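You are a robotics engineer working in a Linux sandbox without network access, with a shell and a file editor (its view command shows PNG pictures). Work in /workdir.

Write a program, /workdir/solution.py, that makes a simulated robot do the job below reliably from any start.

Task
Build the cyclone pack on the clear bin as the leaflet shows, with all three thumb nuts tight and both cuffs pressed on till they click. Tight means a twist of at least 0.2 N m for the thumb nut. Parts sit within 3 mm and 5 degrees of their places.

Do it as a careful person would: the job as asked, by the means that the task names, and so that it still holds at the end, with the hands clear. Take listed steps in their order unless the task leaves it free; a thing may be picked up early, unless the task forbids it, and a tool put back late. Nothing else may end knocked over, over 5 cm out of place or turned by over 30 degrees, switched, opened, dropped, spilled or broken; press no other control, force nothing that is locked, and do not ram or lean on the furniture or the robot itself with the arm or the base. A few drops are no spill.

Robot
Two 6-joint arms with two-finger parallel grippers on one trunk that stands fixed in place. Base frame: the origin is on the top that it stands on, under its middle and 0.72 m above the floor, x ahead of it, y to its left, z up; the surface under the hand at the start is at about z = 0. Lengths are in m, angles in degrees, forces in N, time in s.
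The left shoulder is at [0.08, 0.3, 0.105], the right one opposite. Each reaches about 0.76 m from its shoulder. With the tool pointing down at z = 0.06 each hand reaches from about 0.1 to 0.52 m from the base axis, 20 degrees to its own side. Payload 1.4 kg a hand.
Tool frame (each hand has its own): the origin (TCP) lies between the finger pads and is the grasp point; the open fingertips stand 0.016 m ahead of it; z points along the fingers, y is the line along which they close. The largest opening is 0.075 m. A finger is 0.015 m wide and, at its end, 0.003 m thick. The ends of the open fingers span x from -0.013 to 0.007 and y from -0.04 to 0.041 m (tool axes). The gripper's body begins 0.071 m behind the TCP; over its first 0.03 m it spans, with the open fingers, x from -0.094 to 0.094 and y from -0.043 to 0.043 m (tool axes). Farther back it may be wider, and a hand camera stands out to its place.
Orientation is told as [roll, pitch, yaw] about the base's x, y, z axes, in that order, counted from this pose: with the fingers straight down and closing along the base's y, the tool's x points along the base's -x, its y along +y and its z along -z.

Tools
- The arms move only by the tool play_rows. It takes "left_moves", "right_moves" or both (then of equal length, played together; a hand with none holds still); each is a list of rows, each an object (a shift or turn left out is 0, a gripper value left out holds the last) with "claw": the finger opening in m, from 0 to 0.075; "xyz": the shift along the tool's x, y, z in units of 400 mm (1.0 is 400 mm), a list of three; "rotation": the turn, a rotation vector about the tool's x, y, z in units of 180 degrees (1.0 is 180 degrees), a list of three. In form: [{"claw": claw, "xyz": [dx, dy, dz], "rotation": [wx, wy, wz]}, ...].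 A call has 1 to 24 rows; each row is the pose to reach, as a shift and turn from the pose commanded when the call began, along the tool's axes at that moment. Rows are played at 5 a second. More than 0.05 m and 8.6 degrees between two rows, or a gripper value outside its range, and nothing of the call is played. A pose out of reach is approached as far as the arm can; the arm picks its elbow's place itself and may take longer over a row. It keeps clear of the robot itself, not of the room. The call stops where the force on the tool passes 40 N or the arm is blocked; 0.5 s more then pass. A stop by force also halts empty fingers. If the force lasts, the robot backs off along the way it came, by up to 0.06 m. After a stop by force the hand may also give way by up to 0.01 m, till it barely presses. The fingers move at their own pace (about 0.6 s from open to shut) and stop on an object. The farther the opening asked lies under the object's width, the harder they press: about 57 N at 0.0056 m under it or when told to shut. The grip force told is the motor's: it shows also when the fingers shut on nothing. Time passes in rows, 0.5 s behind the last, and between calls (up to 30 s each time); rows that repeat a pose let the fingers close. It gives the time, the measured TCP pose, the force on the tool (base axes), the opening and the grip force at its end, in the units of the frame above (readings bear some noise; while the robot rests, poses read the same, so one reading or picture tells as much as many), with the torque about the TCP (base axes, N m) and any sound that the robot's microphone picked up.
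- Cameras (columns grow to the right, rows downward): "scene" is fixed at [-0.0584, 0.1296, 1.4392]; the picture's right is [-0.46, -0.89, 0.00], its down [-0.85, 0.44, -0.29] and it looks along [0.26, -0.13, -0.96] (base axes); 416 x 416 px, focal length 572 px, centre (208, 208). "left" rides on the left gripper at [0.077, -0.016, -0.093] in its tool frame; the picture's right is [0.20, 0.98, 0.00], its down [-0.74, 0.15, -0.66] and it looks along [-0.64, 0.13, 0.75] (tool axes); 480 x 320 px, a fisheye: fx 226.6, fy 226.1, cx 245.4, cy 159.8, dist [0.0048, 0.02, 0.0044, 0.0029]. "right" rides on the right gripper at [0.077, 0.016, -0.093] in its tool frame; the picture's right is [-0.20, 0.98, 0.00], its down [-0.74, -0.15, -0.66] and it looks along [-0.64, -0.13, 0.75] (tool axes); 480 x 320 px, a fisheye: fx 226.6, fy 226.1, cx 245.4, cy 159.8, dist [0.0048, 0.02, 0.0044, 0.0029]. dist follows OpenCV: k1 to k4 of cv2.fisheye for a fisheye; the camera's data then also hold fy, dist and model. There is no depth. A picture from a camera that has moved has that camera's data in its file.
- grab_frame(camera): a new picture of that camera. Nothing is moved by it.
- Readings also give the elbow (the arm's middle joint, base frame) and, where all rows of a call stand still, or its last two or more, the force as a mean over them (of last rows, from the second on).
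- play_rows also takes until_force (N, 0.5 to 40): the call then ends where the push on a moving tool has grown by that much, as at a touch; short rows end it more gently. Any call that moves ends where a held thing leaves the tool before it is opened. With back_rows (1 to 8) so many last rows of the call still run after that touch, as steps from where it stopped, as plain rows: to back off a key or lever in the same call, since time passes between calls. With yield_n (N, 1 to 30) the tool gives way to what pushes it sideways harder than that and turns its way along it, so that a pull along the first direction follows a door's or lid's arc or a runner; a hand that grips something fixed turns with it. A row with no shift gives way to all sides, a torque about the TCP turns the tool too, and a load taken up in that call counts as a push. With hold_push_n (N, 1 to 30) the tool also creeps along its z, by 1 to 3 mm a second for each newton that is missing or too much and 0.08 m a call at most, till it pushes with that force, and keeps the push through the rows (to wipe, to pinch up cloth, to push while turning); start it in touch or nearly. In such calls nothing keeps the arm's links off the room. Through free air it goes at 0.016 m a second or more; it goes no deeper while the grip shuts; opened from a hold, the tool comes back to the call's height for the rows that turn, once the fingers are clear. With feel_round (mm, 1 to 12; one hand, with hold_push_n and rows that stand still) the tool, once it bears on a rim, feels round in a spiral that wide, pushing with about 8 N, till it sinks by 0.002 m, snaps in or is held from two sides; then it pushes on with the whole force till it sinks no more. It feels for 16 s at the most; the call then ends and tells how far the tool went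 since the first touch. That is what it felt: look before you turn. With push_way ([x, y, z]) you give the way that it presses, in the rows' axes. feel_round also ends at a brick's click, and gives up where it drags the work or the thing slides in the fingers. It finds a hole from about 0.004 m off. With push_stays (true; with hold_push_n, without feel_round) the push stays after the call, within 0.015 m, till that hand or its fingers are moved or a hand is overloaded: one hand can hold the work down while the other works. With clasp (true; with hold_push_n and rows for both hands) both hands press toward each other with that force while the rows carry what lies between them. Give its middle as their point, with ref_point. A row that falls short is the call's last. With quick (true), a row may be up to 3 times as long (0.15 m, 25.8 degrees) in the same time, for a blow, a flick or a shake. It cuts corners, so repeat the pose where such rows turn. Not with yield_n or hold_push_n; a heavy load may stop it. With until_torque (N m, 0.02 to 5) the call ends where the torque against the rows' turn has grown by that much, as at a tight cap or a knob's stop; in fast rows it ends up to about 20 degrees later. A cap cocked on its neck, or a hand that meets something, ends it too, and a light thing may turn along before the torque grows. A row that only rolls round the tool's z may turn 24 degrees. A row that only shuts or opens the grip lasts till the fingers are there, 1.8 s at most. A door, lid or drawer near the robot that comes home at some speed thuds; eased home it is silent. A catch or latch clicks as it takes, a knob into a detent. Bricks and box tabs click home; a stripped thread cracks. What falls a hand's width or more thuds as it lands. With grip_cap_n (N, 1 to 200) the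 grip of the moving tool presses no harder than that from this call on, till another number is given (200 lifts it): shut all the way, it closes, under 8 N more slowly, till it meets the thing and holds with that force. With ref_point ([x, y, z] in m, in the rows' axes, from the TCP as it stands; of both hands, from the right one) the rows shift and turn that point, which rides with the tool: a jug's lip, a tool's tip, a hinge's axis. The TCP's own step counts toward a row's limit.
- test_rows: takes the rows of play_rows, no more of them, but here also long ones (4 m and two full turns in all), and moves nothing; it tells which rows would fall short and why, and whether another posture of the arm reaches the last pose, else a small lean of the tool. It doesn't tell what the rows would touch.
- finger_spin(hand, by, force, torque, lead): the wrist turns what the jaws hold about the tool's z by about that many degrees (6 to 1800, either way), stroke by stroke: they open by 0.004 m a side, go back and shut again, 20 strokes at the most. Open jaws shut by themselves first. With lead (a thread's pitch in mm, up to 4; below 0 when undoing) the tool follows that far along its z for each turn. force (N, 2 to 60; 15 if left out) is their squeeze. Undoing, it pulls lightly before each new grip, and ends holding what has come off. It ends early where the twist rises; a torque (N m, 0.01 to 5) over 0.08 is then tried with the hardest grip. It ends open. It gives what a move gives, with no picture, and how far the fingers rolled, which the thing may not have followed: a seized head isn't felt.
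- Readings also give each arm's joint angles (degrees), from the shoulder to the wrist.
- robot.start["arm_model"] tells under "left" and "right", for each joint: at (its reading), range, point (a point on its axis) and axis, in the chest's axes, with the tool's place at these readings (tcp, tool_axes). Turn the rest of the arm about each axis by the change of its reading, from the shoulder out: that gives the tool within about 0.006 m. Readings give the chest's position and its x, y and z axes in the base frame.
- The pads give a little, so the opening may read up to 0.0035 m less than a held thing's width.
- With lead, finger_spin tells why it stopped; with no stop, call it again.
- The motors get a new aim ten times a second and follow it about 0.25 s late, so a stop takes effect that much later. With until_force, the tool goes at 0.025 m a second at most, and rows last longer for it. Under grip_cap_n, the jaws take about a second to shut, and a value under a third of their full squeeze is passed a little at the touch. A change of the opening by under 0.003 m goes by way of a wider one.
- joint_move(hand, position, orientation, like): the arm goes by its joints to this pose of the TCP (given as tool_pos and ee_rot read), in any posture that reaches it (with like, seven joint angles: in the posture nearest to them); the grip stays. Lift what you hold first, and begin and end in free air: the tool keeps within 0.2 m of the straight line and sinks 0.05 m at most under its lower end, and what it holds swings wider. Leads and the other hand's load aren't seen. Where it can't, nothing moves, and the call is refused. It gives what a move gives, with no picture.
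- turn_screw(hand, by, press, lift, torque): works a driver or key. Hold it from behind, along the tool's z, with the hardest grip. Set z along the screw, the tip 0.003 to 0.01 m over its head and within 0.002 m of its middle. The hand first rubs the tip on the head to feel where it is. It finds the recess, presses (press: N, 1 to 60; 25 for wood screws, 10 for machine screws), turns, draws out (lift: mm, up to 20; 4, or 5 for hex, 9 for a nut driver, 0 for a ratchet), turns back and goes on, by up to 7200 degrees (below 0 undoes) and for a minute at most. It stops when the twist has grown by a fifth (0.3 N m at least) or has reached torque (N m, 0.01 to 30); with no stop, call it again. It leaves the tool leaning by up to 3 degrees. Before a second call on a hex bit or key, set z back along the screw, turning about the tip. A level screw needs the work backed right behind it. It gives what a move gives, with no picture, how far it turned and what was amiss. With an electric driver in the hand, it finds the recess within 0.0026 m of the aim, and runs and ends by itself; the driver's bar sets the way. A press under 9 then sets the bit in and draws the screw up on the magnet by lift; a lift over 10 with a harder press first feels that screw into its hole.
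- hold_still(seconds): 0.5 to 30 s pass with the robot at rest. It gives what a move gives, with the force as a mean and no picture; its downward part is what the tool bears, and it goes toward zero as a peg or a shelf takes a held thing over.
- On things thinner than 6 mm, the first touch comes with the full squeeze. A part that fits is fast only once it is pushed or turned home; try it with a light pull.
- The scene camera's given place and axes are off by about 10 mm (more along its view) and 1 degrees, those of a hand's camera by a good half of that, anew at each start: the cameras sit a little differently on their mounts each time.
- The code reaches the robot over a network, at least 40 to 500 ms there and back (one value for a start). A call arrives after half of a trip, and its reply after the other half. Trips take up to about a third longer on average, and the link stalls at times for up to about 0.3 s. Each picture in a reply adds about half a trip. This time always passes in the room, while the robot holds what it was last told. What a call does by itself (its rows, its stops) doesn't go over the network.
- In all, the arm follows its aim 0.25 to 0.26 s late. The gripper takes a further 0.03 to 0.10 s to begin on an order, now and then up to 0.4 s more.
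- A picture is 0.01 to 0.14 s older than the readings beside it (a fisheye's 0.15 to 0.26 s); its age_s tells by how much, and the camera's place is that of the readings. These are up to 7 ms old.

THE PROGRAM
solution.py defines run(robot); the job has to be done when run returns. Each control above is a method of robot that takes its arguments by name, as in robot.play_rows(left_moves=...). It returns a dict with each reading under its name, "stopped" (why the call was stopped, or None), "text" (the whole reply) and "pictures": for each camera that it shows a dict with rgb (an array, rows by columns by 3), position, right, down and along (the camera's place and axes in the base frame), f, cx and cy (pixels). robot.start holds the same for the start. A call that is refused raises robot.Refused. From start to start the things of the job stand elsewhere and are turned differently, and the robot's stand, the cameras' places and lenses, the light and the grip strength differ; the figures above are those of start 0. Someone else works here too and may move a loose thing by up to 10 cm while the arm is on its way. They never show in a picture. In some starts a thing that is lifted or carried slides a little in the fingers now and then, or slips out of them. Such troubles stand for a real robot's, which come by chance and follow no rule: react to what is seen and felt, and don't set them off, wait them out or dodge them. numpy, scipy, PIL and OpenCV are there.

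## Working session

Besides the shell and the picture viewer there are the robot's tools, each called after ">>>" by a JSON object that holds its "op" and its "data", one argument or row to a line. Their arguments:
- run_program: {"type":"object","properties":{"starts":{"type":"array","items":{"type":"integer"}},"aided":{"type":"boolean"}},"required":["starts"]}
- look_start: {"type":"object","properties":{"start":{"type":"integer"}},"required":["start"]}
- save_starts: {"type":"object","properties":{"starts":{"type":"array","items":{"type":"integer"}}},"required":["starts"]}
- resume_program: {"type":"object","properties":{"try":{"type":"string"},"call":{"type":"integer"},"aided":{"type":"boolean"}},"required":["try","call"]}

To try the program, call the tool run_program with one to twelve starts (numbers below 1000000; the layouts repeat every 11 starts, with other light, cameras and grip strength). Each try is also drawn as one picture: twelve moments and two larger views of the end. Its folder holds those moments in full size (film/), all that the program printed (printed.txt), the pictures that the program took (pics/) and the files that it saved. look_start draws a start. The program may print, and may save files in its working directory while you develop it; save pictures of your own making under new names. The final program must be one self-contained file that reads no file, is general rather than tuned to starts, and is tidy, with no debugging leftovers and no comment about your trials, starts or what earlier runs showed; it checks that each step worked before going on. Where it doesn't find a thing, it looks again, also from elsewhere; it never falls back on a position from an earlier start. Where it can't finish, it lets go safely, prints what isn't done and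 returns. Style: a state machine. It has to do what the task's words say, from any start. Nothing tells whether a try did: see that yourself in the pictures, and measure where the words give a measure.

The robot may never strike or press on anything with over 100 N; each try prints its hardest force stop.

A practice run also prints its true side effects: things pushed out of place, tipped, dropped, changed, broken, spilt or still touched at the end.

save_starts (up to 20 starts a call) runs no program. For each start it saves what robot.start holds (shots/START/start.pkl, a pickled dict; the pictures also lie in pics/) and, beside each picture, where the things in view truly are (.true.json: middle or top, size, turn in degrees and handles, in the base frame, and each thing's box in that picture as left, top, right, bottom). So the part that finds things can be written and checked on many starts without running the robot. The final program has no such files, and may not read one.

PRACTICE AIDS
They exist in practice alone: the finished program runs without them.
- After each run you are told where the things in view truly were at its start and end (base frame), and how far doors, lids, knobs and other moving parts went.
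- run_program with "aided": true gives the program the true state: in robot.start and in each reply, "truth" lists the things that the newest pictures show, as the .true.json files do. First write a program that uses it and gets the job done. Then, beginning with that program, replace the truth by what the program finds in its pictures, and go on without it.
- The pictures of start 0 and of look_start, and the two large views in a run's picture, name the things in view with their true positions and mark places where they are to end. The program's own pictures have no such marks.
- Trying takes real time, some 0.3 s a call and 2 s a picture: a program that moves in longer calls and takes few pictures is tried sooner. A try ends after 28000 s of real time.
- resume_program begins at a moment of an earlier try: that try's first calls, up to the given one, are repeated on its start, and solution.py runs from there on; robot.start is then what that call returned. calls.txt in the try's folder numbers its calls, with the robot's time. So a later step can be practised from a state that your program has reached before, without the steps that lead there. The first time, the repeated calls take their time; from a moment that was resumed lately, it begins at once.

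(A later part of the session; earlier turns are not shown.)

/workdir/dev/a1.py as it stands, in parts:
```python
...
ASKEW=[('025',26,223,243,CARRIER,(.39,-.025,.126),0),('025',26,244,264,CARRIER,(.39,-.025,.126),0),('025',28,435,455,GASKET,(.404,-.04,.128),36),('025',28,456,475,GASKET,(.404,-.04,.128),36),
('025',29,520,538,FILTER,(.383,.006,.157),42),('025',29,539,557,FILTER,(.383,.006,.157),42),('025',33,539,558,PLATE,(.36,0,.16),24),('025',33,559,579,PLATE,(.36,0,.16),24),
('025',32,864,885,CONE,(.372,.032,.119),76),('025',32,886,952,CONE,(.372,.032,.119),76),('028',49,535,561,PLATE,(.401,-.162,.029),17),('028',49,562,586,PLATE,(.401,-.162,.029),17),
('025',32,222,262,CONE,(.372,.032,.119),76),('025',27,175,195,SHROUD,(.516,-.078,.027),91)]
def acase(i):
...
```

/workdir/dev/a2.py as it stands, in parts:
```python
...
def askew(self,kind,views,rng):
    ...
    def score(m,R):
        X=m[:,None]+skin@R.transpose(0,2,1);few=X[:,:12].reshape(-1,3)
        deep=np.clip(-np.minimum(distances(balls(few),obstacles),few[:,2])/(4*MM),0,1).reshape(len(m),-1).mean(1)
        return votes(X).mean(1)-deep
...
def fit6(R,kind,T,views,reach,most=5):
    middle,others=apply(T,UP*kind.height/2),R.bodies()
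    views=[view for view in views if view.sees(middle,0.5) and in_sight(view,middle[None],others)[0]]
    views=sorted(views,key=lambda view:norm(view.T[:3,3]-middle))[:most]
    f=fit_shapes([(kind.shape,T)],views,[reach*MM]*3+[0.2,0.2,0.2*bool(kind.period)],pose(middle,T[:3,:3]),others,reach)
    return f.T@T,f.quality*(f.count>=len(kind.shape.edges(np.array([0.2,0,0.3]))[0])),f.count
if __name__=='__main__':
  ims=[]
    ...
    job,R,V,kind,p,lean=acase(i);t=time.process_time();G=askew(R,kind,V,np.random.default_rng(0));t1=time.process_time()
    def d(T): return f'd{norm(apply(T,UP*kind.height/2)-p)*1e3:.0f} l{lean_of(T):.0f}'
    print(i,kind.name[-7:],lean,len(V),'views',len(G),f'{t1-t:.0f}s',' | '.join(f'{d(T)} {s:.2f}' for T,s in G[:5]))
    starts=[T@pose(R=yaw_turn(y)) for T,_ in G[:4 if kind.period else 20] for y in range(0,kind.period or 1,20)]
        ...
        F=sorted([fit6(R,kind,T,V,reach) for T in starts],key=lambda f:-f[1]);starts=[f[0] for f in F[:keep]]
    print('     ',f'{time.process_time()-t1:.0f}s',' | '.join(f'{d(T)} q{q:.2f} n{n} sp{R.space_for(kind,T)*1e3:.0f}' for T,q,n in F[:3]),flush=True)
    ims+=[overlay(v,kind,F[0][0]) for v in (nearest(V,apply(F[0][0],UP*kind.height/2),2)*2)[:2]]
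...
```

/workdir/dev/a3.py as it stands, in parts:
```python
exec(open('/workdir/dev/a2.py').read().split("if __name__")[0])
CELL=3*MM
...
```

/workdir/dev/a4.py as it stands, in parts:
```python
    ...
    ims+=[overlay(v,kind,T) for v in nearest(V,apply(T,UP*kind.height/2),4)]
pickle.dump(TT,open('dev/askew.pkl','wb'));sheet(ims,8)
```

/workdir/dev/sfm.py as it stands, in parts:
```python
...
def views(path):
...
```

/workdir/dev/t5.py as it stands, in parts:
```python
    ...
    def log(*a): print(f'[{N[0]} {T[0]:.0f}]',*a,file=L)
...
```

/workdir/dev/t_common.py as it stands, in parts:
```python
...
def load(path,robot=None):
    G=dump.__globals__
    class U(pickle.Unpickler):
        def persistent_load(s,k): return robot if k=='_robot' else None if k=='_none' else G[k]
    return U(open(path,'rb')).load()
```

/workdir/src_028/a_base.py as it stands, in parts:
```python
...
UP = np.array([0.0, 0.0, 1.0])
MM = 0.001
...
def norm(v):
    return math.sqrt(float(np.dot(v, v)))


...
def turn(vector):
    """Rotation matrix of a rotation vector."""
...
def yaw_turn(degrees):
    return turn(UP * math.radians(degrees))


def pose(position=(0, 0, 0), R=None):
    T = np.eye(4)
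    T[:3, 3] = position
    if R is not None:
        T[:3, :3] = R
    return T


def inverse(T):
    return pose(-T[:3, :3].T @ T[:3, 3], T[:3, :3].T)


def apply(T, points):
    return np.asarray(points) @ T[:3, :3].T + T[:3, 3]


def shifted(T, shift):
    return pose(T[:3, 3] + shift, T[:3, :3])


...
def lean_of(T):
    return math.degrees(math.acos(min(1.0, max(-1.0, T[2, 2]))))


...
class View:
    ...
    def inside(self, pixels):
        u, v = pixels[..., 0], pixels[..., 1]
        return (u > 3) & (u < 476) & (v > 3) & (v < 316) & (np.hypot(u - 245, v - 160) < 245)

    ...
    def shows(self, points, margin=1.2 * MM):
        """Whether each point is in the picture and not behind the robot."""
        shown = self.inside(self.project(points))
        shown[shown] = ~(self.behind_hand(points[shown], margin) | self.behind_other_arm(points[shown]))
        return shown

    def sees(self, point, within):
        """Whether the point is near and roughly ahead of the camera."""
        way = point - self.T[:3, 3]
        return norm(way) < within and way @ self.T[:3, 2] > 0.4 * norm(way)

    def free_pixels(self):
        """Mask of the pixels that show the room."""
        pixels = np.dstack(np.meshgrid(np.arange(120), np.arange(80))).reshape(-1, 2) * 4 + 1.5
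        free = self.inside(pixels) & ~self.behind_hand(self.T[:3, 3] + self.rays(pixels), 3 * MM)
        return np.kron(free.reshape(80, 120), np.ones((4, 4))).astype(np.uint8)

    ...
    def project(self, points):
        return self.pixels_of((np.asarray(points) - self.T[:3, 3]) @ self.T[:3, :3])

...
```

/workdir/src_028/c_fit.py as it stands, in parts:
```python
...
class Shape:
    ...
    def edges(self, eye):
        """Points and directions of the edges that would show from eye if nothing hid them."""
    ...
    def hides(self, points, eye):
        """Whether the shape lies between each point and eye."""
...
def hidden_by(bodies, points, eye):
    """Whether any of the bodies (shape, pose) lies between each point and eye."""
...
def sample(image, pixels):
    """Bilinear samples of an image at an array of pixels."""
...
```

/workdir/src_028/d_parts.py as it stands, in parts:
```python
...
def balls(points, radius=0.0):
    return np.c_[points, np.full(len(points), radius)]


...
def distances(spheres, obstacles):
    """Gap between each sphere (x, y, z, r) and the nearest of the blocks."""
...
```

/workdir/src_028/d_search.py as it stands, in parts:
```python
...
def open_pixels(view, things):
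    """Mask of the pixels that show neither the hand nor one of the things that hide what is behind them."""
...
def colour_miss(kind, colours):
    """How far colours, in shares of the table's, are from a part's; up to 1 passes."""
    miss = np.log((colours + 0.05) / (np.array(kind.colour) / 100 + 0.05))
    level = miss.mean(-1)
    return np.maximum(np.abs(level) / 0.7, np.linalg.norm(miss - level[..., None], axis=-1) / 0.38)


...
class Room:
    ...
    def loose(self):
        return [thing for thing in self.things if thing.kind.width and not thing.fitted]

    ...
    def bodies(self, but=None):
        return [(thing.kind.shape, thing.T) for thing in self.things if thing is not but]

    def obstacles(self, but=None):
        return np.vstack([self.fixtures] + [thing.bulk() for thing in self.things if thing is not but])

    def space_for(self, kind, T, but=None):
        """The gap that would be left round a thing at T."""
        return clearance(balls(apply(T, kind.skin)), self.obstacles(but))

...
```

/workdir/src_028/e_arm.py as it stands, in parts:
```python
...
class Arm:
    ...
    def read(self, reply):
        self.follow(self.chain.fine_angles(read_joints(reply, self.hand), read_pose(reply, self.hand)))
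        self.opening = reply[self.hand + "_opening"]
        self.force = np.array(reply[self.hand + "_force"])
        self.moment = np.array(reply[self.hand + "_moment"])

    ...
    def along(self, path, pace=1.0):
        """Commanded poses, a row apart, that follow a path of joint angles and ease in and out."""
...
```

View /workdir/v/a.png

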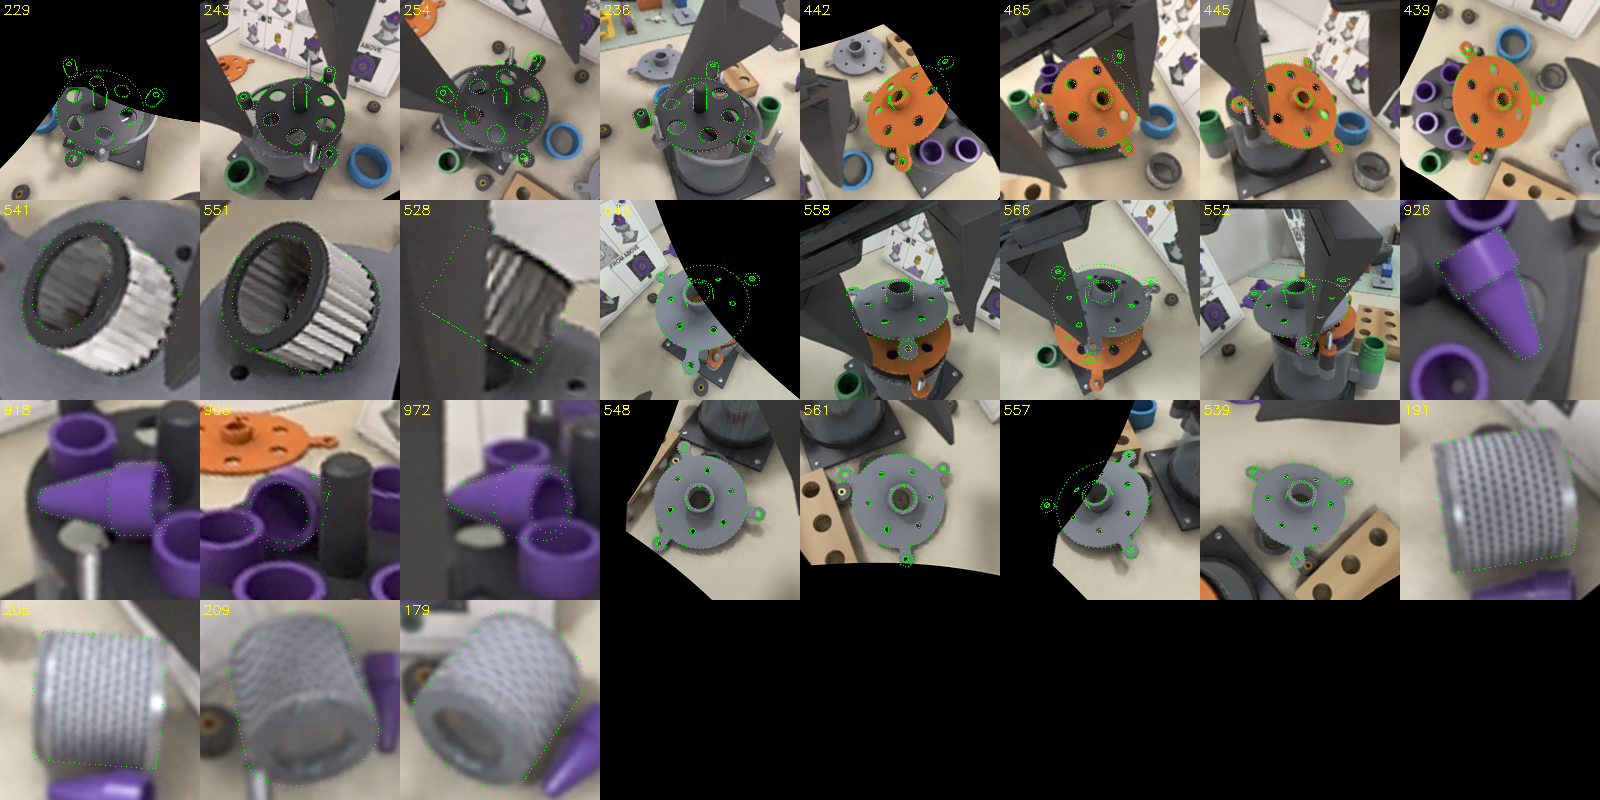

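```bash
cd /workdir; cat > dev/a5.py <<'EOF'
exec(open('/workdir/dev/a2.py').read().split("if __name__")[0])
from scipy import ndimage
E=lambda k,d:float(os.environ.get(k,d))
def likeness(kind,view):
    return np.exp(-colour_miss(kind,view.rgb/np.float32(view.chain.white))**2).astype(np.float32)
def edge_field(view,kind,blur):
    slopes=view.slopes().astype(np.float32)/20;a,b=slopes[...,:3],slopes[...,3:]
    weight=cv2.dilate(likeness(kind,view),np.ones((5,5),np.uint8))*view.free_pixels()/((a*a+b*b).sum(2)+E('S0',8)**2)
    return cv2.GaussianBlur(np.dstack([(a*a-b*b).sum(2)*weight,(2*a*b).sum(2)*weight]),(0,0),blur)
def centres(R,kind,views,count,clue):
    cell=6*MM;alike=[t for t in R.things if t.kind is kind or t in R.loose() and colour_miss(kind,np.array(t.kind.colour)/100)<1.3]
    maps=[]
    for v in views:
        sl=(v.slopes().astype(np.float32)**2).sum(2)/400;busy=cv2.GaussianBlur(np.sqrt(sl),(0,0),E('BB',3))**2
        like=likeness(kind,v)*busy/(busy+E('B0',4)**2);mask=open_pixels(v,alike).astype(np.float32)
        maps.append(cv2.GaussianBlur(np.dstack([np.log(like+0.1)*mask,mask]).astype(np.float32),(0,0),2))
    grid=np.mgrid[-25:26,-25:26,1:35].transpose(3,1,2,0)*cell+[clue[0],clue[1],0];vote=np.zeros(grid.shape[:3]);obstacles=R.obstacles()
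    for k,layer in enumerate(grid):
        P=layer.reshape(-1,3);total=sum(sample(m,v.project(P)) for v,m in zip(views,maps))
        gaps=distances(balls(P),obstacles)
        ok=(gaps>4*MM)&(np.minimum(gaps,P[:,2])<0.045)&(total[:,1]>1.5)
        vote[k]=((np.exp((total[:,0]+math.log(0.15))/(total[:,1]+1))-0.1)**2*ok).reshape(layer.shape[:2])
    vote=ndimage.gaussian_filter(vote,0.35*kind.radius/cell,mode='constant');out=[]
    for _ in range(count):
        c=grid[np.unravel_index(vote.argmax(),vote.shape)];out.append(c);vote[np.linalg.norm(grid-c,axis=3)<reach_of(kind)*1.2]=0
    return out
def reach_of(kind): return 0.009+0.4*max(kind.radius,kind.height/2)
def local(R,kind,centre,views,fields):
    reach=reach_of(kind);cell=reach/(10 if kind.period else 7);span=int((math.hypot(kind.radius,kind.height/2)+reach)/cell)+2;n=2*span+1
    grid=np.mgrid[-span:span+1,-span:span+1,-span:span+1].reshape(3,-1).T*cell;code=np.array([n*n,n,1])
    cells=np.flatnonzero(np.linalg.norm(grid,axis=1)<=reach);cells=cells[distances(balls(grid[cells]+centre),R.obstacles())>0]
    others=R.bodies();k=[k for k,v in enumerate(views) if v.sees(centre,0.45) and v.inside(v.project(centre)) and not hidden_by(others,centre[None],v.T[:3,3])[0]]
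    k=sorted(k,key=lambda k:norm(views[k].T[:3,3]-centre))[:5]
    if not len(cells) or len(k)<2: return []
    F=[(views[j],sample(fields[j],views[j].project(grid+centre)).view(np.complex64)[:,0]) for j in k];out=[]
    step=10 if kind.period else 20
    for lean in range(0,45 if kind.period else 181,step):
        for yaw in np.arange(0,359,360/max(1,round(360/step*math.sin(math.radians(lean))))):
            T=pose(centre,yaw_turn(yaw)@turn([0,math.radians(lean),0]))@pose(-UP*kind.height/2);score=np.zeros(len(cells));count=0
            for v,f in F:
                eye=apply(inverse(T),v.T[:3,3]);P,W=kind.shape.edges(eye)
                keep=np.flatnonzero(np.abs((P*W)[:,:2].sum(1))<(1e-6 if kind.period else 1));keep=keep[::1+len(keep)//70];keep=keep[~kind.shape.hides(P[keep],eye)]
                P,W=P[keep],W[keep];along=(v.project(apply(T,P+W*MM))-v.project(apply(T,P)))@[1,1j]
                offs=np.round((apply(T,P)-centre)/cell).astype(int)@code
                score-=(f[cells[:,None]+offs]@((along.conj()/abs(along))**2).astype(np.complex64)).real;count+=len(P)
            out.append((shifted(T,grid[cells[score.argmax()]]),score.max()/(count+40)))
    return out
def guesses(R,kind,V,clue):
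    C=centres(R,kind,V,int(E('NC',5)),clue);fields=[edge_field(v,kind,2.2 if kind.period else 1.6) for v in V]
    out=sorted([g for c in C for g in local(R,kind,c,V,fields)],key=lambda o:-o[1]);G=[]
    for T,q in out[:200]:
        if R.space_for(kind,T)>-12*MM and apply(T,kind.shape.rim_points)[:,2].min()>-8*MM: G.append((T,q))
        if len(G)>=16: break
    return C,G
if __name__=='__main__':
  ims=[]
  for i in map(int,sys.argv[1:]):
    job,R,V,kind,p,lean=acase(i)
    if i<100: p=apply(pickle.load(open('dev/askew.pkl','rb'))[ASKEW[i][:2]],UP*kind.height/2)
    t=time.process_time();C,G=guesses(R,kind,V,p+[0.03,-0.04,0]);t1=time.process_time()
    def d(T): return f'd{norm(apply(T,UP*kind.height/2)-p)*1e3:.0f} l{lean_of(T):.0f}'
    print(i,kind.name[-7:],lean,sum(v.shows(p[None])[0] for v in V),'v',[round(norm(c-p)*1e3) for c in C],f'{t1-t:.0f}s',' | '.join(f'{d(T)} {s:.2f}' for T,s in G[:3]),end=' => ')
    starts=[T@pose(R=yaw_turn(y)) for T,_ in G[:3 if kind.period else 16] for y in range(0,kind.period or 1,15)]
    if not starts: print();continue
    for reach,keep in((6,5),(4,3),(3,3)):
        F=sorted([fit6(R,kind,T,V,reach) for T in starts],key=lambda f:-f[1]);starts=[f[0] for f in F[:keep]]
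    print(f'{time.process_time()-t1:.0f}s',' | '.join(f'{d(T)} q{q:.2f} n{n} sp{R.space_for(kind,T)*1e3:.0f}' for T,q,n in F[:2]),flush=True)
EOF
python3 dev/a5.py 0 1 2 3 4 5 6 100 103 104 107 113 114 > /tmp/o1 & python3 dev/a5.py 7 8 9 10 11 12 13 118 120 122 127 129 132 > /tmp/o2; wait; cat /tmp/o1 /tmp/o2
```

```text
0 carrier 0 5 v [83, 34, 85, 48, 47] 5s d2 l0 0.11 | d8 l10 0.10 | d12 l10 0.10 => 4s d0 l0 q0.46 n1472 sp-0 | d0 l0 q0.46 n1473 sp-0
1 carrier 0 2 v [81, 34, 99, 38, 77] 4s d25 l0 0.06 | d117 l20 0.06 | d20 l10 0.06 => 3s d6 l0 q0.50 n712 sp-0 | d7 l1 q0.34 n744 sp-1
2  gasket 36 5 v [19, 68, 31, 62, 42] 6s d2 l40 0.23 | d2 l40 0.23 | d2 l40 0.21 => 4s d1 l36 q0.44 n1128 sp2 | d1 l36 q0.44 n1126 sp0
3  gasket 36 4 v [6, 56, 47, 104, 47] 5s d2 l40 0.14 | d2 l40 0.12 | d2 l40 0.12 => 4s d1 l36 q0.39 n611 sp-1 | d1 l36 q0.39 n621 sp2
4  filter 42 1 v [167, 96, 153, 195, 157] 5s d160 l0 0.19 | d201 l100 0.18 | d160 l180 0.18 => 2s d160 l6 q0.18 n368 sp-10 | d169 l15 q0.18 n308 sp-11
5  filter 42 2 v [146, 165, 157, 154, 135] 2s d157 l100 0.15 | d149 l80 0.14 | d156 l100 0.13 => 1s d146 l143 q0.35 n177 sp2 | d146 l37 q0.35 n177 sp2
6 x plate 24 4 v [25, 74, 112, 184, 113] 5s d3 l10 0.15 | d3 l20 0.14 | d3 l10 0.14 => 3s d0 l9 q0.30 n808 sp-3 | d0 l9 q0.29 n875 sp-3
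100 le cone 75 6 v [12, 10, 21, 31, 26] 5s d2 l100 0.27 | d1 l80 0.26 | d1 l100 0.26 => 2s d1 l77 q0.36 n387 sp50 | d1 l77 q0.36 n387 sp50
103 umb nut 0 3 v [199, 225, 9, 197, 209] 5s d2 l180 0.22 | d0 l0 0.21 | d4 l100 0.21 => 1s d1 l2 q0.63 n132 sp28 | d1 l2 q0.63 n132 sp28
104 et cuff 90 6 v [8, 24, 13, 15, 23] 4s d5 l20 0.21 | d4 l20 0.21 | d3 l20 0.20 => 2s d2 l82 q0.38 n429 sp22 | d2 l82 q0.38 n429 sp22
107  filter 90 5 v [21, 171, 196, 173, 175] 4s d5 l140 0.24 | d5 l100 0.22 | d5 l40 0.22 => 2s d5 l85 q0.37 n548 sp31 | d6 l96 q0.36 n511 sp31
113  sleeve 0 5 v [24, 24, 27, 20, 24] 5s d3 l180 0.36 | d3 l0 0.36 | d4 l180 0.31 => 2s d1 l1 q0.55 n789 sp24 | d1 l1 q0.55 n789 sp24
114 umb nut 90 6 v [2, 204, 188, 199, 196] 5s d3 l100 0.29 | d3 l80 0.28 | d2 l180 0.27 => 1s d1 l90 q0.51 n249 sp62 | d1 l90 q0.51 n248 sp62
7 x plate 24 2 v [108, 64, 141, 98, 16] 5s d11 l30 0.07 | d14 l20 0.07 | d17 l30 0.07 => 2s d11 l24 q0.51 n400 sp-2 | d11 l24 q0.51 n400 sp-2
8 le cone 76 4 v [211, 10, 55, 73, 128] 2s d13 l60 0.18 | d8 l120 0.18 | d12 l60 0.16 => 1s d214 l109 q0.46 n129 sp5 | d6 l74 q0.40 n152 sp-2
9 le cone 76 5 v [17, 10, 80, 43, 27] 6s d1 l80 0.21 | d3 l80 0.20 | d4 l60 0.17 => 2s d0 l75 q0.46 n352 sp-2 | d0 l75 q0.46 n352 sp-2
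10 x plate 17 6 v [8, 64, 98, 100, 83] 5s d3 l20 0.26 | d3 l20 0.26 | d3 l10 0.25 => 4s d0 l17 q0.53 n1456 sp10 | d0 l17 q0.53 n1456 sp10
11 x plate 17 1 v [81, 62, 125, 51, 107] 5s d36 l20 0.06 | d33 l20 0.05 | d66 l30 0.05 => 2s d34 l25 q0.16 n574 sp-10 | d37 l20 q0.15 n576 sp-10
12 le cone 76 6 v [16, 34, 37, 196, 6] 5s d214 l140 0.23 | d210 l120 0.20 | d213 l140 0.19 => 2s d206 l135 q0.30 n277 sp3 | d208 l103 q0.28 n322 sp0
13  shroud 91 5 v [28, 13, 25, 20, 49] 4s d2 l100 0.22 | d2 l100 0.22 | d2 l80 0.21 => 2s d1 l93 q0.48 n492 sp4 | d1 l93 q0.48 n492 sp4
118 umb nut 180 6 v [4, 144, 173, 160, 199] 5s d2 l180 0.37 | d3 l160 0.37 | d2 l160 0.35 => 2s d5 l7 q0.52 n227 sp40 | d5 l7 q0.52 n226 sp40
120  shroud 90 3 v [26, 19, 8, 29, 46] 5s d5 l100 0.17 | d9 l80 0.17 | d9 l80 0.17 => 1s d2 l91 q0.43 n320 sp34 | d2 l91 q0.43 n320 sp34
122  shroud 90 6 v [16, 12, 29, 30, 34] 4s d8 l120 0.24 | d12 l120 0.22 | d6 l160 0.22 => 1s d6 l91 q0.42 n619 sp37 | d6 l91 q0.42 n619 sp37
127 st tube 99 6 v [10, 21, 40, 35, 37] 7s d4 l100 0.29 | d5 l100 0.29 | d2 l80 0.16 => 3s d1 l97 q0.41 n697 sp2 | d1 l97 q0.41 n697 sp2
129 st tube 99 6 v [12, 19, 42, 25, 37] 7s d4 l100 0.31 | d5 l100 0.31 | d4 l100 0.26 => 2s d2 l97 q0.59 n656 sp44 | d2 l97 q0.59 n656 sp44
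132 le cone 75 6 v [12, 10, 21, 39, 26] 6s d4 l80 0.33 | d5 l100 0.33 | d2 l80 0.32 => 3s d3 l77 q0.50 n308 sp8 | d3 l77 q0.49 n306 sp8
```

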